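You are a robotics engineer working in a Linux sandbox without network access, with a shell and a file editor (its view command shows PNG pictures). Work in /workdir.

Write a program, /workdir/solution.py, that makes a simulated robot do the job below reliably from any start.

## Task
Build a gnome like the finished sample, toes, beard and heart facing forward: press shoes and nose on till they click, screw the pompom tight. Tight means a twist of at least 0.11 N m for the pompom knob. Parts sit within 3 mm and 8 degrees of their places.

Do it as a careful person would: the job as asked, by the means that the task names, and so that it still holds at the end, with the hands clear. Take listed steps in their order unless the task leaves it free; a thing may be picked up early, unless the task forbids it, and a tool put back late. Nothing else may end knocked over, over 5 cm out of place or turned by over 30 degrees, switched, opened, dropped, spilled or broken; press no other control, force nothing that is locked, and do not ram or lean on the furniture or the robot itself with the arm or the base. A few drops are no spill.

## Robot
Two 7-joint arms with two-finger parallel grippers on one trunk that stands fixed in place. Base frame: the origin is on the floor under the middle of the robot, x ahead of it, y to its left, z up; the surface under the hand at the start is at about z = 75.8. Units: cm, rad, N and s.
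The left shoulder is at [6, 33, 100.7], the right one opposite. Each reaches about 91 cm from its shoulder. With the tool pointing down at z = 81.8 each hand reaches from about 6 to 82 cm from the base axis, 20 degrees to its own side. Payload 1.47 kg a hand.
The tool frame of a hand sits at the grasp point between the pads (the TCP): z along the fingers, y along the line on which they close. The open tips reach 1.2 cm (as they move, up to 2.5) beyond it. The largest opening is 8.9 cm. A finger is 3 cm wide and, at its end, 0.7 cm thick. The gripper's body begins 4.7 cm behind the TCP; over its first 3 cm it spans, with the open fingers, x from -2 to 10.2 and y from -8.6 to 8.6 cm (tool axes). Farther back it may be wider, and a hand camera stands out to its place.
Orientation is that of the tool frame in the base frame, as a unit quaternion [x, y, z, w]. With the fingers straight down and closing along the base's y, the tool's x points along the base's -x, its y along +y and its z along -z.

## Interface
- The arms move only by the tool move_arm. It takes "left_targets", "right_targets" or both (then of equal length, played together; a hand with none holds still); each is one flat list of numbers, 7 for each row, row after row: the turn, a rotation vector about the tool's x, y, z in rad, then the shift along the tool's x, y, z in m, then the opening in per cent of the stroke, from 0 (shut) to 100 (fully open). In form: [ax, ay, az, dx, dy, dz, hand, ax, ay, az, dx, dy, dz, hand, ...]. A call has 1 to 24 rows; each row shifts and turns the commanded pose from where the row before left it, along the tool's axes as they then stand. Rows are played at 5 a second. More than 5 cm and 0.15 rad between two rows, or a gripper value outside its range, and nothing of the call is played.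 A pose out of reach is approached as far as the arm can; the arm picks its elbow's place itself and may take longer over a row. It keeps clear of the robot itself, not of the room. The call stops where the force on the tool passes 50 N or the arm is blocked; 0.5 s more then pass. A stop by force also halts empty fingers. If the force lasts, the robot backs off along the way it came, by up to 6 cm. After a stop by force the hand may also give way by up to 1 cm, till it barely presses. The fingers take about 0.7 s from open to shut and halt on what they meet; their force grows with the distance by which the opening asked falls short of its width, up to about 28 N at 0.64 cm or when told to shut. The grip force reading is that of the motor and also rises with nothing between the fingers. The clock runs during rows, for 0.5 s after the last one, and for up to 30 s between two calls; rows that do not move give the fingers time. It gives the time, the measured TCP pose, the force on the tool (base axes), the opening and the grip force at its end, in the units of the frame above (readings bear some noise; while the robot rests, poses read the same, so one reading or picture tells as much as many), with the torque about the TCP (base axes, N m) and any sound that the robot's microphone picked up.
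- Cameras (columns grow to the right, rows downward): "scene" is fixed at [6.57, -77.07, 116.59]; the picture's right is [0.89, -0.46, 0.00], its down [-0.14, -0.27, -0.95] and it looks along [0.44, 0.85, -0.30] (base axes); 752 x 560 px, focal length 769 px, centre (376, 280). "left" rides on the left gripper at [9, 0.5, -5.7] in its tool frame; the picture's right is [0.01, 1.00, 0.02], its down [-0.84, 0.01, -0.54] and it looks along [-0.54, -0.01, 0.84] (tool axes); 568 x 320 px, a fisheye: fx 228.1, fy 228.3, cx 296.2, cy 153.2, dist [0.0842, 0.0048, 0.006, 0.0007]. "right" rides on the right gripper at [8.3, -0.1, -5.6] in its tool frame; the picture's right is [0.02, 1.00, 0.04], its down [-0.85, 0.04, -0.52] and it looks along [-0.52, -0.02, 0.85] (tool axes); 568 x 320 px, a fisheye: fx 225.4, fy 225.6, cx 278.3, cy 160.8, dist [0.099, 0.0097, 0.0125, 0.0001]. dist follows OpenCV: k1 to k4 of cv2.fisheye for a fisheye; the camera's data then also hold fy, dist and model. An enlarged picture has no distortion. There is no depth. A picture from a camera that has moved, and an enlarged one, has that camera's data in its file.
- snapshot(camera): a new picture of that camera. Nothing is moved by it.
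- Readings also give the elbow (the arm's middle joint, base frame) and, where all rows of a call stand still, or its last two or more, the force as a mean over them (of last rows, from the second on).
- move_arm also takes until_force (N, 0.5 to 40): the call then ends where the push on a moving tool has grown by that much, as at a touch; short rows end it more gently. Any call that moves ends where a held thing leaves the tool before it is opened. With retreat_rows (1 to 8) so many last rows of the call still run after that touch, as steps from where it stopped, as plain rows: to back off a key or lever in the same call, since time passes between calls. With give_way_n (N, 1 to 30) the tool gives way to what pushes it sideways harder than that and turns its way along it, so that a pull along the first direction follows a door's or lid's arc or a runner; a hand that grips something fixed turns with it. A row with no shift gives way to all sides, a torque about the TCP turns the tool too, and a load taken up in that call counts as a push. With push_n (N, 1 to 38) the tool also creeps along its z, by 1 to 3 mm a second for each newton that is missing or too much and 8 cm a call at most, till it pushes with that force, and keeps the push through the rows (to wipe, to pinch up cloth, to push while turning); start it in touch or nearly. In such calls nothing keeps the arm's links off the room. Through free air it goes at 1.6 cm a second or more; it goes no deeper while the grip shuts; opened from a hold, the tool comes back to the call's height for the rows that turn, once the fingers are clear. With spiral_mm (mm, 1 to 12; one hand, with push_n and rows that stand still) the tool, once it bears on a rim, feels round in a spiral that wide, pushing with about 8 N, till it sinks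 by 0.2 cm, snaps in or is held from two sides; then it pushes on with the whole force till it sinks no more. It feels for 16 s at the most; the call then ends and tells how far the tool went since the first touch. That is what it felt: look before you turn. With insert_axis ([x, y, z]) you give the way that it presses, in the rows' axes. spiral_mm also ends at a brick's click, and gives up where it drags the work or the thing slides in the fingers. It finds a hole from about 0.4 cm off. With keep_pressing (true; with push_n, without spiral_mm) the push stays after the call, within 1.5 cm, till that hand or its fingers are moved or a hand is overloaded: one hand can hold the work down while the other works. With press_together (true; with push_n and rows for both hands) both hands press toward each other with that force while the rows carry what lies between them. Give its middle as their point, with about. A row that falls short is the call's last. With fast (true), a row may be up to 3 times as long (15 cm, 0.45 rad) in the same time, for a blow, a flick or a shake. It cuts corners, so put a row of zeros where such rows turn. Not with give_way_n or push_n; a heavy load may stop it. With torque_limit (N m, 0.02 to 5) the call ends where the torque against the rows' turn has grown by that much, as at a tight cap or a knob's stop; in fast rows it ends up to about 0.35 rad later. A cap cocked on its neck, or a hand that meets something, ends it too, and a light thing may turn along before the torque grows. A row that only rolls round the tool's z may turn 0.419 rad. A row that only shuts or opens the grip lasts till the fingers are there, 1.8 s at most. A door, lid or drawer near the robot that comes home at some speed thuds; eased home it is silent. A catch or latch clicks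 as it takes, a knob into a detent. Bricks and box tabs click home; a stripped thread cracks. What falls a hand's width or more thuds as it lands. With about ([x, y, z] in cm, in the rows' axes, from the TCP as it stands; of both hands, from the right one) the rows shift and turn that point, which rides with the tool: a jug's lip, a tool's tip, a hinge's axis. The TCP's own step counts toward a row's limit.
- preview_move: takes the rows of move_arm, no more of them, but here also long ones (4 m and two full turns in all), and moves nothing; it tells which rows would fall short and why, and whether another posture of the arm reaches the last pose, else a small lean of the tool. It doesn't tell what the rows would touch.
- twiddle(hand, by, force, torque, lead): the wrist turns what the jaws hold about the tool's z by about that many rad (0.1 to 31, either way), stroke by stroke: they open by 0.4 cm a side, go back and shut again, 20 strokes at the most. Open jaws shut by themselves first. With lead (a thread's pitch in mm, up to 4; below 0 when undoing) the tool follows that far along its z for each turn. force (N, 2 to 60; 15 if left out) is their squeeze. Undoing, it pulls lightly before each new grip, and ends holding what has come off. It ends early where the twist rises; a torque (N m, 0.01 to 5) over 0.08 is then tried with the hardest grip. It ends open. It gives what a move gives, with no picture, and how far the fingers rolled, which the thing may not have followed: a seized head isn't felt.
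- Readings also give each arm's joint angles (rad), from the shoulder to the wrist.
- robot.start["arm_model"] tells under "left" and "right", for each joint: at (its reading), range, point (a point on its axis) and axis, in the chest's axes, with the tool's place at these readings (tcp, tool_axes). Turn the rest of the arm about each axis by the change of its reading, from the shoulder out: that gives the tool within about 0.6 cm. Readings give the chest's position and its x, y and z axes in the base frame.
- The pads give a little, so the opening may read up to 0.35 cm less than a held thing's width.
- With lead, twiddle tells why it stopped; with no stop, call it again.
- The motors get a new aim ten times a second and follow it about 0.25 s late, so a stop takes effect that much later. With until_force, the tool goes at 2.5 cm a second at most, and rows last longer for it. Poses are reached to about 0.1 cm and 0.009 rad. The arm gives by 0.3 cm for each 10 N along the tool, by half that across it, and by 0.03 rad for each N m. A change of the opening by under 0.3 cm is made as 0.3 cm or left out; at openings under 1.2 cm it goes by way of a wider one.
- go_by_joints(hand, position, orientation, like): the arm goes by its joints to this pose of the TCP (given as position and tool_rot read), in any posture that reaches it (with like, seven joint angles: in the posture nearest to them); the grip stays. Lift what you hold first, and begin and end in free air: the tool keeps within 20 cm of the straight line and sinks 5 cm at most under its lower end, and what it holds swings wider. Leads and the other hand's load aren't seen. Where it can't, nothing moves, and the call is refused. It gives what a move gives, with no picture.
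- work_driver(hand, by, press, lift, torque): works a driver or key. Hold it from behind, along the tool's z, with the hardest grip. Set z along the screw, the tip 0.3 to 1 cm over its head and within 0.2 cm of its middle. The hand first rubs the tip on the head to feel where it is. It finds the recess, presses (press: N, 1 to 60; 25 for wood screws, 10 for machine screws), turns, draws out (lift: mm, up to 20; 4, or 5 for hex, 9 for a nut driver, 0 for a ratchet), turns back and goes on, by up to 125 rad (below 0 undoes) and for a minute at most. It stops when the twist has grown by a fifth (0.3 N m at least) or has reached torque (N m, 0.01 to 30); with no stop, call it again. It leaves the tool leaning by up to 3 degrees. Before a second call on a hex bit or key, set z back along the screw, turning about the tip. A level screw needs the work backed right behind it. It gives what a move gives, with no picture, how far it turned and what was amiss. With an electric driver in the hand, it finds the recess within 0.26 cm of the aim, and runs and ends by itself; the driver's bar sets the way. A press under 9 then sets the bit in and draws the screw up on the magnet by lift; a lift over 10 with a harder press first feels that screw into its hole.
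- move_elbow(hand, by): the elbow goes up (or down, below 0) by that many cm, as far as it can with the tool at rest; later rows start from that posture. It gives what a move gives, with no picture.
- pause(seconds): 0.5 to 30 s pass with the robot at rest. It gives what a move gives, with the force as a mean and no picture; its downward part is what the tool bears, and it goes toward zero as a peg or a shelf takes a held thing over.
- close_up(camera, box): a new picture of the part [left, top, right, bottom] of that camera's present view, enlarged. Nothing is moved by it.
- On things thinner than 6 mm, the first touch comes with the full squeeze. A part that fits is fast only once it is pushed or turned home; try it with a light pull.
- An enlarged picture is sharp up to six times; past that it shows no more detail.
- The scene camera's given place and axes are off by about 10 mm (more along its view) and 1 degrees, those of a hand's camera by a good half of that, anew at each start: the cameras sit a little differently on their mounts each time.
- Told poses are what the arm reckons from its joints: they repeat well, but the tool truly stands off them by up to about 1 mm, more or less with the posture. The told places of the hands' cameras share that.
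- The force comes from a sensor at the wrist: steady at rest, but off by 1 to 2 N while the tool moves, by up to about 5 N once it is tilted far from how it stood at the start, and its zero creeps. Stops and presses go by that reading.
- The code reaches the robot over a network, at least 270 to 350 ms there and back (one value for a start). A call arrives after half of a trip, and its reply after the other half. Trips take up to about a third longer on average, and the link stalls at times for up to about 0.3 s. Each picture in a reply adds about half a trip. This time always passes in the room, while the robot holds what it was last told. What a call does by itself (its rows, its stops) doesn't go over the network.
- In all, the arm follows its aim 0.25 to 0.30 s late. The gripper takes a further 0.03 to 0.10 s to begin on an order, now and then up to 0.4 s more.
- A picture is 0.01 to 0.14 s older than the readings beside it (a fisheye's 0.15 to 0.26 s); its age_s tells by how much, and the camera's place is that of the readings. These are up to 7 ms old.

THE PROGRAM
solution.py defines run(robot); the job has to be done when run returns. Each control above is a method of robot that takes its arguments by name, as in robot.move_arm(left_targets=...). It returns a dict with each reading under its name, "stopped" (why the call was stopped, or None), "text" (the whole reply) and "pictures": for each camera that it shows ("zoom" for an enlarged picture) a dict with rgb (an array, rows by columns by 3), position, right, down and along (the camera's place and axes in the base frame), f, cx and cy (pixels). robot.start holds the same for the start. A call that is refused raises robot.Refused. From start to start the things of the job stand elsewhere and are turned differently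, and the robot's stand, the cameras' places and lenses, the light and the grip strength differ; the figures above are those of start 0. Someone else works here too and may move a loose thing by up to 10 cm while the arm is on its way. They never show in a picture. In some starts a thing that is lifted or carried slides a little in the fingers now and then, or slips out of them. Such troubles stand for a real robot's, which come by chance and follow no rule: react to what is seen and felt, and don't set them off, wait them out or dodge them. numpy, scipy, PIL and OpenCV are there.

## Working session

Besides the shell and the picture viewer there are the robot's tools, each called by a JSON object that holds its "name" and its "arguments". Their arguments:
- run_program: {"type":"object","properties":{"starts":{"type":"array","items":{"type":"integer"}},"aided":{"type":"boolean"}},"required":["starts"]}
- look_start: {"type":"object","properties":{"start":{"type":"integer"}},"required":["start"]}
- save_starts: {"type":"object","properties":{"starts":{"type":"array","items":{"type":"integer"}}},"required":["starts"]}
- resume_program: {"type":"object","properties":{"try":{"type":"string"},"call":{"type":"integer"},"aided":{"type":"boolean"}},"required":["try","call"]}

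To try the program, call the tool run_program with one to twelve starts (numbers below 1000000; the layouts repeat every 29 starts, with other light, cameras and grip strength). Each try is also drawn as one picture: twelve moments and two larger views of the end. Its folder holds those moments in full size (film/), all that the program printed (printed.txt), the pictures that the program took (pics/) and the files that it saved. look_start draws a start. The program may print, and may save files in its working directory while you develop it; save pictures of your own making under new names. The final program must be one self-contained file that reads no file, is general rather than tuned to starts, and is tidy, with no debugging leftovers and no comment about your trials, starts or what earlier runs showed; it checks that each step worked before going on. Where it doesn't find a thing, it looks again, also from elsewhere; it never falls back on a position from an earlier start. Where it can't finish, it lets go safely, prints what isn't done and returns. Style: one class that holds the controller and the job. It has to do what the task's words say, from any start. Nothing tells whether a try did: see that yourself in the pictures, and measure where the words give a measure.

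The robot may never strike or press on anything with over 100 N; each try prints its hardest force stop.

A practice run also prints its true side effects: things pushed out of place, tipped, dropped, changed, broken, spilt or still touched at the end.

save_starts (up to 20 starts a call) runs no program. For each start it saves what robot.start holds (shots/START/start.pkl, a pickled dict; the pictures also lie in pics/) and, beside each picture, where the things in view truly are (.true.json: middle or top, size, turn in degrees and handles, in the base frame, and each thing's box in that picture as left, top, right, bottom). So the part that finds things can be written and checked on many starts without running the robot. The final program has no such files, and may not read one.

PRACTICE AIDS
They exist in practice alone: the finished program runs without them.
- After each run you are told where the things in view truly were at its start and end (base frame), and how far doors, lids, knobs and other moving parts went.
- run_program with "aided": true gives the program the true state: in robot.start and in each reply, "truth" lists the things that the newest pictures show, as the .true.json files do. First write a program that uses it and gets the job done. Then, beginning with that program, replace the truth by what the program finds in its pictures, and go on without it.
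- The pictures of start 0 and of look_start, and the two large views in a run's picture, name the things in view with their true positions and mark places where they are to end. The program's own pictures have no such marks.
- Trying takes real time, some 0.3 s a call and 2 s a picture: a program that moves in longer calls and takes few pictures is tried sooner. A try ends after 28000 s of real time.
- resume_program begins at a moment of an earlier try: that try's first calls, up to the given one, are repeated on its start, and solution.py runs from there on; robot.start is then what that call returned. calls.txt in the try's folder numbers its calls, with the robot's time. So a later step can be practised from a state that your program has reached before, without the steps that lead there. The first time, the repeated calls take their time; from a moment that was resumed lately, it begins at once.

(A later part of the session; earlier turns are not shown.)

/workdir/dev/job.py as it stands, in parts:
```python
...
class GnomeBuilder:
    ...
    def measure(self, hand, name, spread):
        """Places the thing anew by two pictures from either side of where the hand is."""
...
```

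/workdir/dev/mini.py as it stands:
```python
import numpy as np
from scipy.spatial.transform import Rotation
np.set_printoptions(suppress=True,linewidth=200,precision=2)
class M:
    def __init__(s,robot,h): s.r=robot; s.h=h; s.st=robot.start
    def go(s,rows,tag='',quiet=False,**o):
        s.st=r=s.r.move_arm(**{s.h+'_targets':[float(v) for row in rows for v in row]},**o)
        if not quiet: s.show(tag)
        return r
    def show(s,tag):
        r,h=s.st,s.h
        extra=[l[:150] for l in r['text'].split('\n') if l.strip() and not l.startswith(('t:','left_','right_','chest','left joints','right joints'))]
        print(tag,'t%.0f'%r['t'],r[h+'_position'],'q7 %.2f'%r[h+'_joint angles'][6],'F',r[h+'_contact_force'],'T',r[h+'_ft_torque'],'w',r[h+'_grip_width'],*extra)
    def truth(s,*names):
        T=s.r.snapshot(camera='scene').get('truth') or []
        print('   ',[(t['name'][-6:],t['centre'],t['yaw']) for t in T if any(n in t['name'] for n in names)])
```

{"name": "resume_program", "arguments": {"try": "008_start0", "call": 486, "aided": true}}

```text
start 0: the program ran to its end; ended at 837 s after 63 calls; force stops 0; side effects: gnome hat is still touched; gnome bobble is still touched; picture: runs/009_start0/film.png
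truly, at the start (base frame, cm): log slice base middle [54.8, -3.2, 86.6], turned -36.0 degrees; gnome body middle [45.9, -26.7, 79.1], turned 22.0 degrees; gnome beard middle [51.1, 24.3, 81.8], turned -86.0 degrees; gnome hat middle [40.3, -18.7, 80.2], turned 97.0 degrees; heart pick middle [41.4, 16.9, 76.4], turned -32.0 degrees; gnome shoe middle [61.8, -27.5, 76.9], turned 178.0 degrees; gnome shoe middle [31.2, 25.2, 76.9], turned -10.0 degrees; gnome nose middle [43.1, 3.6, 76.8], turned -110.0 degrees; pompom knob middle [41.3, 25.4, 77.2], turned -176.0 degrees; finished sample gnome middle [43.0, 45.6, 87.3], turned -71.0 degrees; sample sign middle [31.3, 36.0, 77.8], turned -33.0 degrees; drying stand middle [50.7, 21.9, 79.9], turned -100.0 degrees; small wooden heart middle [67.5, 3.7, 76.7], turned 62.0 degrees; hot glue stick middle [63.7, 23.9, 76.7], turned 120.0 degrees; pliers middle [67.0, 35.5, 76.9], turned 137.0 degrees; round pin dish middle [68.7, 45.1, 77.0], turned 107.0 degrees
truly, at the end (base frame, cm): log slice base middle [55.2, -3.4, 86.6], turned -46.0 degrees; gnome body middle [55.2, -3.2, 81.3], turned -46.0 degrees; gnome beard middle [54.9, -3.6, 83.8], turned -46.0 degrees; gnome hat middle [55.3, -3.2, 91.6], turned 117.0 degrees; heart pick middle [49.8, -18.2, 76.4], turned 107.0 degrees; gnome shoe middle [52.8, -8.3, 79.1], turned -46.0 degrees; gnome shoe middle [50.1, -5.4, 79.1], turned -44.0 degrees; gnome nose middle [55.7, 19.0, 74.3], turned 17.0 degrees; pompom knob middle [55.2, -3.2, 97.4], turned 142.0 degrees; small wooden heart middle [67.5, 3.7, 76.7], turned 62.0 degrees; loose rose head middle [73.6, -12.5, 78.0], turned -147.0 degrees; loose rose head middle [76.2, 2.1, 78.0], turned -47.0 degrees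; hot glue stick middle [65.5, 18.5, 76.7], turned 106.0 degrees; small wooden heart middle [74.4, 11.9, 76.7], turned 158.0 degrees; drying stand middle [50.7, 21.9, 79.9], turned -100.0 degrees; loose rose head middle [76.4, -22.6, 78.0], turned -113.0 degrees
truly, parts that move: heat tool switch slides from 0 (shut) to 13 (open) mm: 0 at the start, 0 to 0 on the way, 0 at the end
tight t806 [54.99, -3.15, 96.36] q7 1.54 F [-4.5, 4.9, 18.8] T [0.01, -0.27, 0.07] w 2.84
tight t807 [54.98, -3.21, 96.28] q7 1.47 F [-4.7, 3.7, 18.8] T [0.01, -0.09, 0.13] w 2.84
tight t808 [54.98, -3.22, 96.25] q7 1.39 F [-4.5, 2.8, 19.5] T [0.08, 0.01, 0.2] w 2.84
    [('e base', [55.0, -3.3, 86.6], -44.0), (' beard', [54.7, -3.5, 83.8], -43.0), ('me hat', [55.1, -3.1, 91.6], 120.0), ('m knob', [55.0, -3.1, 97.4], 147.0)]
tight t810 [55.01, -3.2, 96.22] q7 1.32 F [-4.8, 3.4, 20.4] T [0.13, -0.04, 0.35] w 2.84
tight t812 [55.0, -3.2, 96.2] q7 1.24 F [-4.7, 3.1, 19.1] T [0.1, -0.03, 0.3] w 2.88
tight t814 [55.02, -3.19, 96.17] q7 1.17 F [-4.7, 3.6, 20.1] T [0.11, 0.05, 0.28] w 2.93
tight t815 [55.08, -3.17, 96.15] q7 1.09 F [-2.0, 2.8, 19.0] T [0.14, 0.01, 0.23] w 2.93
tight t816 [55.07, -3.17, 96.13] q7 1.02 F [-2.1, 2.2, 18.8] T [0.19, -0.02, 0.19] w 2.93
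tight t818 [55.04, -3.19, 96.11] q7 0.95 F [-2.8, 3.4, 19.9] T [0.19, 0.05, 0.28] w 2.93
    [('e base', [55.1, -3.3, 86.6], -45.0), (' beard', [54.8, -3.5, 83.8], -44.0), ('me hat', [55.2, -3.1, 91.6], 119.0), ('m knob', [55.1, -3.2, 97.4], 144.0)]
tight t820 [55.03, -3.14, 96.09] q7 0.87 F [-1.6, 1.5, 18.5] T [0.46, 0.06, 0.36] w 2.95
tight t821 [55.1, -3.11, 96.07] q7 0.79 F [-1.5, 2.3, 19.8] T [0.37, 0.05, 0.3] w 2.95
tight t823 [55.15, -3.11, 96.04] q7 0.71 F [-1.4, 4.0, 20.1] T [0.28, 0.04, 0.22] w 3.0
tight t824 [55.19, -3.1, 96.04] q7 0.64 F [0.1, 2.2, 19.5] T [0.29, -0.02, 0.24] w 2.95
tight t826 [55.16, -3.1, 96.02] q7 0.56 F [-0.4, 2.8, 19.6] T [0.32, -0.02, 0.37] w 2.95
tight t827 [55.19, -3.1, 96.0] q7 0.49 F [-1.5, 4.2, 19.9] T [0.11, -0.02, 0.37] w 3.0
    [('e base', [55.2, -3.3, 86.6], -46.0), (' beard', [54.9, -3.5, 83.8], -45.0), ('me hat', [55.3, -3.2, 91.6], 118.0), ('m knob', [55.2, -3.2, 97.4], 143.0)]
tight t829 [55.23, -3.1, 95.98] q7 0.41 F [1.1, 1.6, 19.1] T [0.27, -0.1, 0.32] w 3.04
tight t831 [55.26, -3.12, 95.97] q7 0.33 F [-0.6, 2.8, 21.0] T [0.28, -0.13, 0.21] w 3.04
tight t832 [55.23, -3.1, 95.95] q7 0.26 F [0.6, 2.3, 19.4] T [0.22, -0.14, 0.15] w 3.04
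tight t834 [55.22, -3.11, 95.93] q7 0.18 F [0.4, 2.2, 19.4] T [0.37, -0.15, 0.3] w 3.0
tight t835 [55.21, -3.1, 95.89] q7 0.11 F [-0.9, 2.7, 20.5] T [0.31, -0.2, 0.41] w 3.04
tight t837 [55.25, -3.13, 95.87] q7 0.03 F [0.8, 2.1, 19.6] T [0.23, -0.13, 0.31] w 3.08
    [('e base', [55.2, -3.4, 86.6], -46.0), (' beard', [54.9, -3.6, 83.8], -46.0), ('me hat', [55.3, -3.2, 91.6], 117.0), ('m knob', [55.2, -3.2, 97.4], 142.0)]
```

```bash
cd /workdir; head -26 runs/009_start0/printed.txt | cut -c1-330
```

```text
['stopped', 'text', 't', 'left_position', 'left_tool_rot', 'left_contact_force', 'left_ft_torque', 'left_grip_width', 'left_grasp_force', 'left_joint angles', 'left_elbow', 'right_position', 'right_tool_rot', 'right_contact_force', 'right_ft_torque', 'right_grip_width', 'right_grasp_force', 'right_joint angles', 'right_elbow', "
start t706 [54.9, -3.1, 100.72] q7 0.03 F [-0.6, -0.1, -0.1] T [0.03, -0.11, 0.0] w 2.93
push t709 [54.83, -3.19, 99.87] q7 0.03 F [-1.9, -0.3, 3.1] T [0.07, -0.09, 0.01] w 2.93
{'stopped': None, 't': 708.7, 'pictures': {}}
    [('e base', [54.7, -3.3, 86.6], -36.0), (' beard', [54.4, -3.6, 83.8], -35.0), ('me hat', [54.7, -3.1, 91.6], 128.0), ('m knob', [54.7, -3.1, 98.2], 160.0)]
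turn7 t712 [54.78, -3.1, 99.83] q7 -2.64 F [-2.3, 1.0, 2.8] T [0.12, -0.04, 0.01] w 2.93
    [('e base', [54.8, -3.3, 86.6], -36.0), (' beard', [54.5, -3.6, 83.9], -35.0), ('me hat', [54.9, -3.2, 91.7], 128.0), ('m knob', [54.9, -3.2, 98.2], 0.0)]
back t718 [54.89, -3.12, 99.75] q7 2.35 F [-1.4, 0.1, 0.5] T [-0.02, -0.03, -0.01] w 2.88
turn13 t723 [54.9, -3.14, 99.57] q7 -2.62 F [-1.5, -0.2, 2.4] T [0.18, -0.11, 0.01] w 2.88
    [('e base', [54.8, -3.3, 86.6], -35.0), (' beard', [54.5, -3.6, 83.8], -35.0), ('me hat', [54.9, -3.1, 91.7], 129.0), ('m knob', [54.8, -3.2, 98.0], 62.0)]
back t730 [54.86, -3.15, 99.51] q7 2.36 F [-1.4, -0.3, 0.6] T [0.04, -0.08, -0.02] w 2.93
turn13 t734 [54.87, -3.16, 99.36] q7 -2.60 F [-1.7, 0.4, 1.2] T [-0.01, -0.1, 0.0] w 2.93
    [('e base', [54.8, -3.3, 86.6], -36.0), (' beard', [54.5, -3.6, 83.8], -35.0), ('me hat', [54.9, -3.2, 91.7], 128.0), ('m knob', [54.8, -3.2, 97.9], 126.0)]
back t741 [54.83, -3.11, 99.35] q7 2.37 F [-1.8, -0.6, 0.7] T [0.03, -0.1, -0.01] w 2.93
turn13 t746 [54.9, -3.12, 99.19] q7 -2.60 F [-1.4, 0.0, 1.6] T [0.21, -0.1, 0.01] w 2.93
    [('e base', [54.8, -3.3, 86.6], -36.0), (' beard', [54.5, -3.6, 83.8], -35.0), ('me hat', [54.9, -3.1, 91.7], 129.0), ('m knob', [54.8, -3.2, 97.8], -172.0)]
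back t752 [54.87, -3.12, 99.12] q7 2.38 F [-1.3, -0.1, 0.5] T [0.05, -0.08, 0.0] w 2.93
turn13 t757 [54.89, -3.11, 98.96] q7 -2.59 F [-1.3, 0.3, 0.9] T [0.12, -0.13, 0.01] w 2.93
    [('e base', [54.8, -3.4, 86.6], -35.0), (' beard', [54.6, -3.6, 83.8], -35.0), ('me hat', [55.0, -3.2, 91.7], 129.0), ('m knob', [54.9, -3.2, 97.7], -112.0)]
back t764 [54.85, -3.09, 98.93] q7 2.38 F [-1.1, 0.0, 0.5] T [0.01, -0.06, -0.01] w 2.93
turn13 t769 [54.86, -3.13, 98.85] q7 -2.58 F [-2.2, 0.0, 2.2] T [0.0, -0.11, 0.0] w 2.93
    [('e base', [54.7, -3.3, 86.6], -37.0), (' beard', [54.5, -3.6, 83.9], -36.0), ('me hat', [54.9, -3.2, 91.7], 127.0), ('m knob', [54.9, -3.2, 97.7], -49.0)]
back t776 [54.84, -3.19, 98.83] q7 2.38 F [-1.4, -0.3, 0.7] T [0.02, -0.1, 0.0] w 2.93
turn13 t781 [54.81, -3.15, 98.64] q7 -2.58 F [-0.9, -1.1, 3.1] T [0.13, -0.11, 0.0] w 2.93
    [('e base', [54.7, -3.3, 86.6], -37.0), (' beard', [54.4, -3.6, 83.8], -36.0), ('me hat', [54.8, -3.1, 91.7], 127.0), ('m knob', [54.7, -3.2, 97.5], 14.0)]
back t787 [54.84, -3.14, 98.58] q7 2.38 F [-1.5, 0.1, 0.3] T [-0.04, -0.12, -0.01] w 2.93
```

```bash
cd /workdir; sed -n '27,34p' runs/009_start0/printed.txt | cut -c1-330; head -1 runs/009_start0/printed.txt | cut -c320-; grep -c heard runs/009_start0/printed.txt
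```

```text
turn13 t792 [54.82, -3.19, 98.42] q7 -1.22 F [-0.3, -0.2, 0.8] T [0.01, -0.04, -0.05] w 2.93 stopped in row 10 (left hand): the torque grew by the amount asked; the commanded pose is now the measured one
    [('e base', [54.7, -3.4, 86.6], -42.0), (' beard', [54.5, -3.6, 83.8], -41.0), ('me hat', [54.8, -3.2, 91.6], 122.0), ('m knob', [54.8, -3.2, 97.4], 159.0)]
back t797 [54.84, -3.13, 98.39] q7 1.85 F [-1.4, 0.4, 0.6] T [0.0, -0.12, 0.0] w 2.93
push t800 [54.84, -3.21, 97.19] q7 1.85 F [-5.3, 2.6, 15.2] T [0.0, -0.02, 0.04] w 2.88
tight t801 [54.84, -3.22, 96.71] q7 1.77 F [-5.3, 2.4, 14.7] T [0.0, -0.1, 0.0] w 2.88
tight t803 [54.96, -3.22, 96.48] q7 1.70 F [-5.6, 4.0, 18.8] T [-0.04, -0.24, 0.03] w 2.88
tight t804 [54.96, -3.17, 96.4] q7 1.62 F [-5.3, 3.9, 19.5] T [-0.02, -0.11, 0.05] w 2.88
tight t806 [54.99, -3.15, 96.36] q7 1.54 F [-4.5, 4.9, 18.8] T [0.01, -0.27, 0.07] w 2.84
t_elbow', "left joints allow a turn about the tool's z of", 'chest position', 'chest axes', 'truth', 'pictures', 'arm_model']
0
```

```bash
cd /workdir/dev
cat mini.py - > ../solution.py <<'E'
def run(robot):
    m=M(robot,'right'); m.show('start'); Z=[0]*7
    m.go([[0,0,0,0,0,0.002,0]]*10,'touch',until_force=4); m.truth('nose','beard')
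    m.go([[0]*6+[35]]); m.go([[0,0,0,0,0,-0.01,35]]*3+[[0]*6+[35]]*2+[Z],'back'); m.truth('nose','beard')
    m.go([[0,0,0,0,0,0.002,0]]*14,'touch',until_force=4)
    for k in range(22):
        r=m.go([[0,0,0,0,0,0.0015,0],Z,Z],'press'); 
        if k%4==3: m.truth('nose','beard'); print('   left',r['left_contact_force'],r['left_position'])
        if 'heard' in r['text']: print({k:v for k,v in r.items() if not k.startswith(('left','right','chest','text','truth'))})
        if np.linalg.norm(r['right_contact_force'])>36: break
    m.truth('nose','beard')
E
```

```text
(no output)
```

{"name": "resume_program", "arguments": {"try": "008_start0", "call": 269, "aided": true}}

```text
start 0: the program ran to its end; ended at 444 s after 34 calls; force stops 0; side effects: gnome beard is still touched; gnome nose is still touched; picture: runs/010_start0/film.png
truly, at the start (base frame, cm): log slice base middle [54.8, -3.2, 86.6], turned -36.0 degrees; gnome body middle [45.9, -26.7, 79.1], turned 22.0 degrees; gnome beard middle [51.1, 24.3, 81.8], turned -86.0 degrees; gnome hat middle [40.3, -18.7, 80.2], turned 97.0 degrees; heart pick middle [41.4, 16.9, 76.4], turned -32.0 degrees; gnome shoe middle [61.8, -27.5, 76.9], turned 178.0 degrees; gnome shoe middle [31.2, 25.2, 76.9], turned -10.0 degrees; gnome nose middle [43.1, 3.6, 76.8], turned -110.0 degrees; pompom knob middle [41.3, 25.4, 77.2], turned -176.0 degrees; finished sample gnome middle [43.0, 45.6, 87.3], turned -71.0 degrees; sample sign middle [31.3, 36.0, 77.8], turned -33.0 degrees; drying stand middle [50.7, 21.9, 79.9], turned -100.0 degrees; small wooden heart middle [67.5, 3.7, 76.7], turned 62.0 degrees; hot glue stick middle [63.7, 23.9, 76.7], turned 120.0 degrees; pliers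 middle [67.0, 35.5, 76.9], turned 137.0 degrees; round pin dish middle [68.7, 45.1, 77.0], turned 107.0 degrees
truly, at the end (base frame, cm): log slice base middle [54.7, -3.4, 86.6], turned -36.0 degrees; gnome body middle [54.8, -3.3, 81.3], turned -36.0 degrees; gnome beard middle [48.4, 8.6, 83.0], turned -56.0 degrees; gnome hat middle [40.3, -18.7, 80.2], turned 97.0 degrees; heart pick middle [41.4, 16.9, 76.4], turned -32.0 degrees; gnome shoe middle [53.3, -8.7, 79.1], turned -36.0 degrees; gnome shoe middle [50.1, -6.4, 79.1], turned -34.0 degrees; gnome nose middle [47.9, 8.9, 87.1], turned -105.0 degrees; pompom knob middle [41.3, 25.4, 77.2], turned -176.0 degrees; drying stand middle [50.7, 21.9, 79.9], turned -100.0 degrees; hot glue stick middle [65.5, 18.5, 76.7], turned 106.0 degrees; small wooden heart middle [67.5, 3.7, 76.7], turned 62.0 degrees; hot glue stick middle [63.7, 23.9, 76.7], turned 120.0 degrees; small wooden heart middle [74.4, 11.9, 76.7], turned 158.0 degrees; loose rose head middle [76.2, 2.1, 78.0], turned -47.0 degrees; pliers middle [67.0, 35.5, 76.9], turned 137.0 degrees
truly, parts that move: heat tool switch slides from 0 (shut) to 13 (open) mm: 0 at the start, 0 to 0 on the way, 0 at the end
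[0.08, 0.14, 0.12] w 0.0
press t415 [44.88, 5.9, 90.69] q7 0.23 F [-5.4, -3.4, 7.1] T [0.1, 0.11, 0.13] w 0.0
    [(' beard', [47.7, 7.9, 84.2], -52.0), ('e nose', [46.8, 7.4, 88.3], -99.0)]
   left [5.1, 1.9, -6.3] [49.82, 9.74, 86.37]
press t417 [44.91, 5.95, 90.66] q7 0.24 F [-6.0, -4.1, 7.5] T [0.12, 0.11, 0.14] w 0.0
press t418 [45.01, 6.06, 90.62] q7 0.24 F [-7.5, -4.7, 9.0] T [0.08, 0.14, 0.14] w 0.0
press t420 [45.06, 6.08, 90.54] q7 0.24 F [-8.3, -5.1, 10.4] T [0.11, 0.14, 0.17] w 0.0
press t421 [45.17, 6.16, 90.48] q7 0.25 F [-9.3, -6.2, 11.4] T [0.08, 0.12, 0.13] w 0.0
    [(' beard', [47.8, 8.2, 84.0], -52.0), ('e nose', [47.1, 7.7, 88.1], -98.0)]
   left [9.0, 4.8, -10.7] [50.02, 10.03, 86.18]
press t423 [45.22, 6.29, 90.42] q7 0.26 F [-10.2, -6.2, 12.4] T [0.11, 0.12, 0.15] w 0.0 heard: snap
{'stopped': None, 't': 423.3, 'heard': 'snap', 'pictures': {}}
press t425 [45.29, 6.33, 90.39] q7 0.26 F [-10.6, -6.0, 13.3] T [0.09, 0.18, 0.19] w 0.0
press t426 [45.33, 6.41, 90.32] q7 0.26 F [-11.5, -6.6, 14.7] T [0.12, 0.13, 0.16] w 0.0
press t428 [45.41, 6.5, 90.31] q7 0.27 F [-11.9, -6.4, 16.4] T [0.13, 0.1, 0.16] w 0.0
    [(' beard', [47.9, 8.3, 83.8], -52.0), ('e nose', [47.3, 8.0, 87.9], -101.0)]
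   left [11.4, 4.9, -15.7] [50.09, 10.15, 85.95]
press t430 [45.29, 6.8, 90.18] q7 0.27 F [-12.4, -2.8, 14.8] T [0.16, 0.15, 0.22] w 0.0
press t431 [45.36, 6.9, 90.14] q7 0.28 F [-14.3, -3.1, 15.9] T [0.17, 0.16, 0.23] w 0.0
press t433 [45.38, 7.03, 90.04] q7 0.28 F [-15.1, -3.3, 17.0] T [0.16, 0.14, 0.22] w 0.0
press t434 [45.49, 7.15, 90.02] q7 0.29 F [-15.6, -3.1, 17.7] T [0.16, 0.16, 0.22] w 0.0
    [(' beard', [48.2, 8.4, 83.5], -57.0), ('e nose', [47.4, 8.6, 87.7], -103.0)]
   left [15.6, 1.5, -16.6] [50.21, 10.04, 85.98]
press t436 [45.56, 7.19, 89.98] q7 0.29 F [-15.8, -3.0, 18.2] T [0.19, 0.14, 0.23] w 0.0
press t438 [45.62, 7.3, 89.88] q7 0.30 F [-15.0, -2.9, 18.2] T [0.2, 0.17, 0.26] w 0.0
press t439 [45.7, 7.35, 89.83] q7 0.30 F [-15.5, -3.1, 18.4] T [0.2, 0.17, 0.24] w 0.0
press t440 [45.8, 7.42, 89.78] q7 0.30 F [-15.4, -3.0, 18.9] T [0.21, 0.15, 0.25] w 0.0
    [(' beard', [48.3, 8.5, 83.2], -56.0), ('e nose', [47.7, 8.8, 87.4], -105.0)]
   left [15.1, 1.3, -17.8] [50.2, 10.0, 85.91]
press t442 [45.87, 7.49, 89.66] q7 0.31 F [-14.7, -2.9, 19.0] T [0.21, 0.16, 0.23] w 0.0
press t444 [45.99, 7.51, 89.56] q7 0.32 F [-14.8, -3.0, 19.2] T [0.2, 0.16, 0.24] w 0.0
    [(' beard', [48.4, 8.6, 83.0], -56.0), ('e nose', [47.9, 8.9, 87.1], -105.0)]
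```

```bash
cd /workdir && ls -la . dev runs && wc -l dev/*.py
```

```text
.:
total 84
drwxr-xr-x  7 agent agent  4096 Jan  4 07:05 .
drwxr-xr-x 22 root  root   4096 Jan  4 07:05 ..
-rw-r--r--  1 agent agent 40419 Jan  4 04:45 all.txt
drwxr-xr-x  2 agent agent  4096 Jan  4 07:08 dev
-rw-r--r--  1 agent agent   369 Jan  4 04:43 lib_truth.py
-rw-r--r--  1 agent agent   754 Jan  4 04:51 mont.py
drwxr-xr-x  2 agent agent  4096 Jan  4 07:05 pics
drwxr-xr-x 15 agent agent  4096 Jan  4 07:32 runs
drwxr-xr-x 31 agent agent  4096 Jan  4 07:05 shots
-rw-r--r--  1 agent agent  1642 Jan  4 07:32 solution.py
drwxr-xr-x  3 agent agent  4096 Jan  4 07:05 start0

dev:
total 156
drwxr-xr-x 2 agent agent  4096 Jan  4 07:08 .
drwxr-xr-x 7 agent agent  4096 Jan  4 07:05 ..
-rw-r--r-- 1 agent agent  3681 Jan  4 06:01 aid.py
-rw-r--r-- 1 agent agent  4190 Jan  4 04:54 base.py
-rw-r--r-- 1 agent agent  2144 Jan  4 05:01 cal1.py
-rw-r--r-- 1 agent agent  1395 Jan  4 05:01 cal2.py
-rw-r--r-- 1 agent agent  1540 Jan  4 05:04 cal3.py
-rw-r--r-- 1 agent agent 11668 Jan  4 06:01 core.py
-rw-r--r-- 1 agent agent  9908 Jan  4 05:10 ctl.py
-rw-r--r-- 1 agent agent   982 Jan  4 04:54 e1.py
-rw-r--r-- 1 agent agent  1896 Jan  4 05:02 e2.py
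-rw-r--r-- 1 agent agent  2958 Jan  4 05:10 e3.py
-rw-r--r-- 1 agent agent    75 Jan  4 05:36 e4.py
-rw-r--r-- 1 agent agent  3546 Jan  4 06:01 e5.py
-rw-r--r-- 1 agent agent  4320 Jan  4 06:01 geo.py
-rw-r--r-- 1 agent agent 20570 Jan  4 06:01 job.py
-rw-r--r-- 1 agent agent  2573 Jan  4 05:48 ld.py
-rw-r--r-- 1 agent agent  2073 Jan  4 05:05 load.py
-rw-r--r-- 1 agent agent   933 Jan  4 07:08 mini.py
-rwxr-xr-x 1 agent agent    87 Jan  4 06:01 mk.sh
-rw-r--r-- 1 agent agent  1623 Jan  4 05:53 t_fit.py
-rw-r--r-- 1 agent agent   668 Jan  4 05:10 t_kin.py
-rw-r--r-- 1 agent agent   592 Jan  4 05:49 t_m.py
-rw-r--r-- 1 agent agent   653 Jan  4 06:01 t_meet.py
-rw-r--r-- 1 agent agent  1079 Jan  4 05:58 t_plan.py
-rw-r--r-- 1 agent agent  9834 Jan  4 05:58 vis.py

runs:
total 60
drwxr-xr-x 15 agent agent 4096 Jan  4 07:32 .
drwxr-xr-x  7 agent agent 4096 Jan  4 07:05 ..
drwxr-xr-x  2 agent agent 4096 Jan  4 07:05 003_start0
drwxr-xr-x  2 agent agent 4096 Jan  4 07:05 004_start0
drwxr-xr-x  2 agent agent 4096 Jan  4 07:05 005_start29
drwxr-xr-x  2 agent agent 4096 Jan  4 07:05 006_start0
drwxr-xr-x  2 agent agent 4096 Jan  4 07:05 007_start136
drwxr-xr-x  2 agent agent 4096 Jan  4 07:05 007_start162
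drwxr-xr-x  2 agent agent 4096 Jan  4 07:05 007_start33
drwxr-xr-x  2 agent agent 4096 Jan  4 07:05 007_start37
drwxr-xr-x  2 agent agent 4096 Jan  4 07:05 007_start68
drwxr-xr-x  2 agent agent 4096 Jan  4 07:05 007_start98
drwxr-xr-x  2 agent agent 4096 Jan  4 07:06 008_start0
drwxr-xr-x  4 agent agent 4096 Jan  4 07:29 009_start0
drwxr-xr-x  4 agent agent 4096 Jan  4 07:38 010_start0
   54 dev/aid.py
   79 dev/base.py
   46 dev/cal1.py
   32 dev/cal2.py
   35 dev/cal3.py
  222 dev/core.py
  180 dev/ctl.py
   19 dev/e1.py
   28 dev/e2.py
   53 dev/e3.py
    4 dev/e4.py
   59 dev/e5.py
   80 dev/geo.py
  370 dev/job.py
   48 dev/ld.py
   38 dev/load.py
   16 dev/mini.py
   25 dev/t_fit.py
   14 dev/t_kin.py
   14 dev/t_m.py
   11 dev/t_meet.py
   17 dev/t_plan.py
  164 dev/vis.py
 1608 total
```

```bash
cd /workdir/dev && cat core.py
```

```text
import numpy as np, pickle, cv2, time, os
from collections import namedtuple
from scipy.spatial.transform import Rotation
from scipy.optimize import least_squares
from scipy.sparse import coo_matrix
from scipy.sparse.csgraph import connected_components
np.set_printoptions(suppress=True,linewidth=200,precision=3)
HANDS = ("left", "right")
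UP = np.array([0.0, 0.0, 1.0])
rad = np.radians

def unit(v):
    v = np.asarray(v, float)
    return v / np.maximum(np.linalg.norm(v, axis=-1, keepdims=True), 1e-12)

def turn(vector):
    return Rotation.from_rotvec(vector).as_matrix()

def turn_of(matrix):
    return Rotation.from_matrix(matrix).as_rotvec()

def frame(position=(0, 0, 0), rotation=np.eye(3)):
    pose = np.eye(4)
    pose[:3, :3], pose[:3, 3] = rotation, position
    return pose

def shifted(pose, shift):
    return frame(shift) @ pose

def carry(pose, points):
    return np.asarray(points, float) @ pose[:3, :3].T + pose[:3, 3]

inverse = np.linalg.inv

def yawed(degrees):
    return turn([0, 0, rad(degrees)])

def pointing(heading, tilt=0.0, roll=0.0):
    return yawed(heading) @ turn([rad(roll), 0, 0]) @ turn([0, -rad(tilt), 0]) @ np.diag([-1.0, 1.0, -1.0])

def cross(a, b):
    return a[..., [1, 2, 0]] * b[..., [2, 0, 1]] - a[..., [2, 0, 1]] * b[..., [1, 2, 0]]

Arm = namedtuple("Arm", "at low high points axes tool side")

def read_arm(start, hand):
    model, chest = start["arm_model"][hand], np.array(start["chest position"])
    limits = np.array(model["range"])
    axes = Rotation.from_matrix(np.array(model["tool_axes"]).T).as_matrix()
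    return Arm(np.array(model["at"]), limits[:, 0], limits[:, 1], model["point"] + chest, unit(model["axis"]),
               frame(model["tcp"] + chest, axes), 1 if hand == "left" else -1)

def forward(arm, joints):
    joints = np.atleast_2d(joints)
    count = len(joints)
    rotation, shift = np.tile(np.eye(3), (count, 1, 1)), np.zeros((count, 3))
    points, axes = np.empty((count, 7, 3)), np.empty((count, 7, 3))
    for j in range(7):
        points[:, j], axes[:, j] = rotation @ arm.points[j] + shift, rotation @ arm.axes[j]
        skew, angle = np.cross(np.eye(3), arm.axes[j]), (joints[:, j] - arm.at[j])[:, None, None]
        rotation = rotation @ (np.eye(3) + np.sin(angle) * skew + (1 - np.cos(angle)) * (skew @ skew))
        shift = points[:, j] - rotation @ arm.points[j]
    tool = np.tile(np.eye(4), (count, 1, 1))
    tool[:, :3, :3], tool[:, :3, 3] = rotation @ arm.tool[:3, :3], rotation @ arm.tool[:3, 3] + shift
    return tool, points, axes

def solve_joints(arm, goals, joints, steps=30, relax=0.0):
    joints = np.array(joints, float)
    for step in range(steps + 1):
        tool, points, axes = forward(arm, joints)
        error = np.hstack([(goals[:, :3, 3] - tool[:, :3, 3]) / 30,
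                           turn_of(goals[:, :3, :3] @ tool[:, :3, :3].transpose(0, 2, 1))])
        miss = np.linalg.norm(error, axis=1)
        if step == steps:
            return joints, miss < 0.002
        jacobian = np.concatenate([cross(axes, tool[:, None, :3, 3] - points) / 30, axes], 2).transpose(0, 2, 1)
        drift = np.zeros_like(joints)
        if step < steps - 6:
            drift = relax * (np.maximum(arm.low + 0.5 - joints, 0) - np.maximum(joints - arm.high + 0.5, 0))
            drift[:, 2] -= 0.5 * relax * joints[:, 2]
            drift[:, 4] -= 0.1 * relax * joints[:, 4]
        gram = jacobian @ jacobian.transpose(0, 2, 1) + (0.0005 + 0.05 * miss)[:, None, None] * np.eye(6)
        wanted = error[..., None] - jacobian @ drift[..., None]
        change = drift + (jacobian.transpose(0, 2, 1) @ np.linalg.solve(gram, wanted))[..., 0]
        change /= np.maximum(np.abs(change).max(1, keepdims=True) / 0.5, 1)
        joints = np.clip(joints + change, arm.low + 0.02, arm.high - 0.02)

def comfort(arm, joints):
    """How far a posture is from joint limits and from the stretched arm, in rad."""
    return np.minimum(np.minimum(joints - arm.low, arm.high - joints).min(-1), joints[..., 3] - 0.4)

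def posture_for(arm, goals):
    """Elbow-up joint angles for each tool pose, and whether they reach it."""
    wrist = goals[:, :3, 3] - 24.7 * goals[:, :3, 2] - arm.points[0]
    joints = np.tile([0.0, 0.0, 0.0, 1.7, 0.0, 1.2, 0.0], (len(goals), 1))
    joints[:, 0] = -arm.side * np.arctan2(wrist[:, 1], wrist[:, 0])
    twist = forward(arm, joints)[0][:, :3, :3].transpose(0, 2, 1) @ goals[:, :3, :3]
    joints[:, 6] = -arm.side * np.arctan2(twist[:, 1, 0] - twist[:, 0, 1], twist[:, 0, 0] + twist[:, 1, 1])
    endless = arm._replace(low=np.r_[arm.low[:6], -99], high=np.r_[arm.high[:6], 99])
    joints = solve_joints(endless, goals, joints, 14, 0.5)[0]
    joints[:, 6] = (joints[:, 6] + np.pi) % (2 * np.pi) - np.pi
    return solve_joints(arm, goals, joints, 22, 0.6)

def fingertip(opening):
    """How far the fingertips reach beyond the TCP at this opening."""
    return np.sqrt(5.5 ** 2 - (opening / 2 - 0.894) ** 2) - 3.0

def hand_boxes(opening):
    """The hand as rounded boxes in the tool frame: centre, half sizes, radius."""
    tip, y = fingertip(opening), opening / 2
    boxes = [(0, 0, -7, 1.4, 4.4, 1.5, 0.8), (0, 0, -10.5, 1.9, 4.2, 1.5, 1), (0, 0, -14, 1.7, 3, 1.5, 2),
             (-4.4, 0, -10, 1.25, 1.4, 2, 0), (9.2, 0, -8.2, 0.2, 0.4, 0.2, 1.6), (6, 0, -10.7, 2, 0.3, 1, 0.5)]
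    for side in (-1, 1):
        boxes += [(0, side * (y + 0.33), tip - 1.9, 1.5, 0.33, 1.9, 0), (0, side * (y + 0.9), tip - 2.9, 0.85, 0.4, 2, 0),
                  (0, side * (y + 1), tip - 5.2, 0.7, 0.2, 0.6, 0.7), (0, side * (4.2 + 0.62 * y), -5.4 - 0.4 * y, 0.1, 0.8, 0.8, 0.8)]
    return np.array(boxes)

def arm_balls(tool, points, axes, side):
    """The arm's links as balls (x, y, z, radius), the wrist's first."""
    flange = [tool[:, :3, 3] - back * tool[:, :3, 2] for back in (17.5, 21, 24.7, 27)]
    centres = flange + [(flange[2] + points[:, 5]) / 2] + [points[:, 5] + side * k * axes[:, 4] for k in range(0, 31, 5)]
    centres += [points[:, 3], (points[:, 3] + points[:, 1]) / 2, points[:, 1], points[:, 1] - 11 * UP, points[:, 1] - 22 * UP]
    radii = [4.6, 4.3, 4.3, 4.3, 5.5] + [6] * 7 + [8] * 5
    return np.concatenate([np.stack(centres, 1), np.tile(radii, (len(tool), 1))[..., None]], 2)

def ball_gap(first, second):
    """The least gap between each set of balls in `first` and the balls in `second`."""
    gap = np.linalg.norm(first[:, :, None, :3] - second[..., None, :, :3], axis=-1)
    return (gap - first[:, :, None, 3] - second[..., None, :, 3]).min((1, 2), initial=99)

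def hand_gap(tool, opening, balls):
    """The least gap between the hand at each tool pose and the balls."""
    boxes = hand_boxes(opening).astype(np.float32)
    local = ((balls[..., :3] - tool[:, None, :3, 3]) @ tool[:, :3, :3]).astype(np.float32)
    gap = np.full(len(tool), 99.0)
    for box in boxes:
        outside = np.maximum(np.abs(local - box[:3]) - box[3:6], 0)
        gap = np.minimum(gap, (np.sqrt((outside ** 2).sum(-1)) - box[6] - balls[..., 3]).min(1, initial=99))
    return gap

def hand_low(tool, opening):
    """The height of the hand's lowest point at each tool pose."""
    boxes = hand_boxes(opening)
    return (tool[:, 2, 3:] + tool[:, 2, :3] @ boxes[:, :3].T - np.abs(tool[:, 2, :3]) @ boxes[:, 3:6].T - boxes[:, 6]).min(1)

View = namedtuple("View", "rgb pose f centre")

def project(view, points):
    local = (np.asarray(points, float) - view.pose[:3, 3]) @ view.pose[:3, :3]
    return local[..., :2] / np.maximum(local[..., 2:], 1e-3) * view.f + view.centre

def rays(view, pixels):
    flat = (np.asarray(pixels, float) - view.centre) / view.f
    return unit(np.concatenate([flat, np.ones(flat.shape[:-1] + (1,))], -1) @ view.pose[:3, :3].T)

def told_pose(picture):
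    axes = np.array([picture["right"], picture["down"], picture["along"]]).T
    return frame(picture["position"], Rotation.from_matrix(axes).as_matrix())

def nudge(values):
    return frame(values[3:6], turn(values[:3]))

def meet(origins, directions, track, count):
    """The point nearest to each bundle of rays."""
    across = np.eye(3) - directions[:, :, None] * directions[:, None, :]
    lhs, rhs = np.tile(1e-9 * np.eye(3), (count, 1, 1)), np.zeros((count, 3, 1))
    np.add.at(lhs, track, across)
    np.add.at(rhs, track, across @ origins[..., None])
    return np.linalg.solve(lhs, rhs)[..., 0]

def feature_tracks(views, table):
    sift = cv2.SIFT_create(1200, contrastThreshold=0.02, enable_precise_upscale=True)
    found = []
    for view in views:
        keys, codes = sift.detectAndCompute(cv2.cvtColor(view.rgb, cv2.COLOR_RGB2GRAY), None)
        found.append((np.array([k.pt for k in keys]).reshape(-1, 2), codes))
    first = np.cumsum([0] + [len(pixels) for pixels, _ in found])
    owner = np.repeat(np.arange(len(views)), np.diff(first))
    pixels = np.vstack([pixels for pixels, _ in found])
    sight = np.vstack([rays(view, pixels) for view, (pixels, _) in zip(views, found)])
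    origin = np.array([view.pose[:3, 3] for view in views])[owner]
    reach = (table - origin[:, 2]) / np.minimum(sight[:, 2], -1e-3)
    ground = origin + reach[:, None] * sight
    links = []
    for i in range(len(views)):
        for j in range(i):
            if min(len(found[i][0]), len(found[j][0])) < 2:
                continue
            pairs = cv2.BFMatcher().knnMatch(found[i][1], found[j][1], k=2)
            links += [(first[i] + a.queryIdx, first[j] + a.trainIdx) for a, b in pairs if a.distance < 0.75 * b.distance]
    links = np.array(links).reshape(-1, 2)
    links = links[(np.linalg.norm(ground[links[:, 0]] - ground[links[:, 1]], axis=1) < 4) & (reach[links].max(1) < 90)]
    graph = coo_matrix((np.ones(len(links)), links.T), shape=(len(owner),) * 2)
    label = connected_components(graph, directed=False)[1]
    size = np.bincount(label)
    distinct = np.bincount(np.unique(label * len(views) + owner) // len(views))
    keep = ((size >= 2) & (size == distinct))[label]
    return owner[keep], pixels[keep], np.unique(label[keep], return_inverse=True)[1]

def calibrate(views, table, verbose=False):
    owner, pixels, track = feature_tracks(views, table)
    count = track.max() + 1
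    focal, centre = np.array([v.f for v in views])[owner], np.array([v.centre for v in views])[owner]
    local = unit(np.c_[(pixels - centre) / focal[:, None], np.ones(len(owner))])
    spread = np.r_[[0.01] * 3, [0.5] * 3, np.tile([0.0007] * 3 + [0.04] * 3, len(views))]
    def misses(x):
        change = (x * spread).reshape(-1, 6)
        poses = np.array([v.pose @ nudge(change[0]) @ nudge(c) for v, c in zip(views, change[1:])])[owner]
        sight = (poses[:, :3, :3] @ local[..., None])[..., 0]
        points = meet(poses[:, :3, 3], sight, track, count)
        return (unit(points[track] - poses[:, :3, 3]) - sight) * focal[:, None], points
    x = np.zeros(len(spread))
    for scale in (8, 4, 2, 1, 0.6, 0.5, 0.5):
        miss = misses(x)[0]
        worst = np.zeros(count)
        np.maximum.at(worst, track, np.linalg.norm(miss, axis=1))
        weight = (1 / (1 + (worst / scale) ** 2) / max(scale, 0.5))[track, None]
        slope = np.array([((misses(x + 1e-3 * e)[0] - miss) * weight).ravel() / 1e-3 for e in np.eye(len(x))])
        H=slope @ slope.T + np.eye(len(x))
        x -= np.linalg.solve(H, slope @ (miss * weight).ravel() + x)
    if verbose: print('tracks',count,'good',(worst<1).sum(),np.bincount(owner[(worst<1)[track]]),'med',np.median(worst),'sd',np.sqrt(np.diag(np.linalg.inv(H)))[:6]*spread[:6]*[100,100,100,1,1,1],'x',x[:6]*spread[:6]*[100,100,100,1,1,1],'dev rms',np.sqrt(np.mean(x[6:]**2)))
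    return nudge(x[:6] * spread[:6]), misses(x)[1][worst < 1]
```

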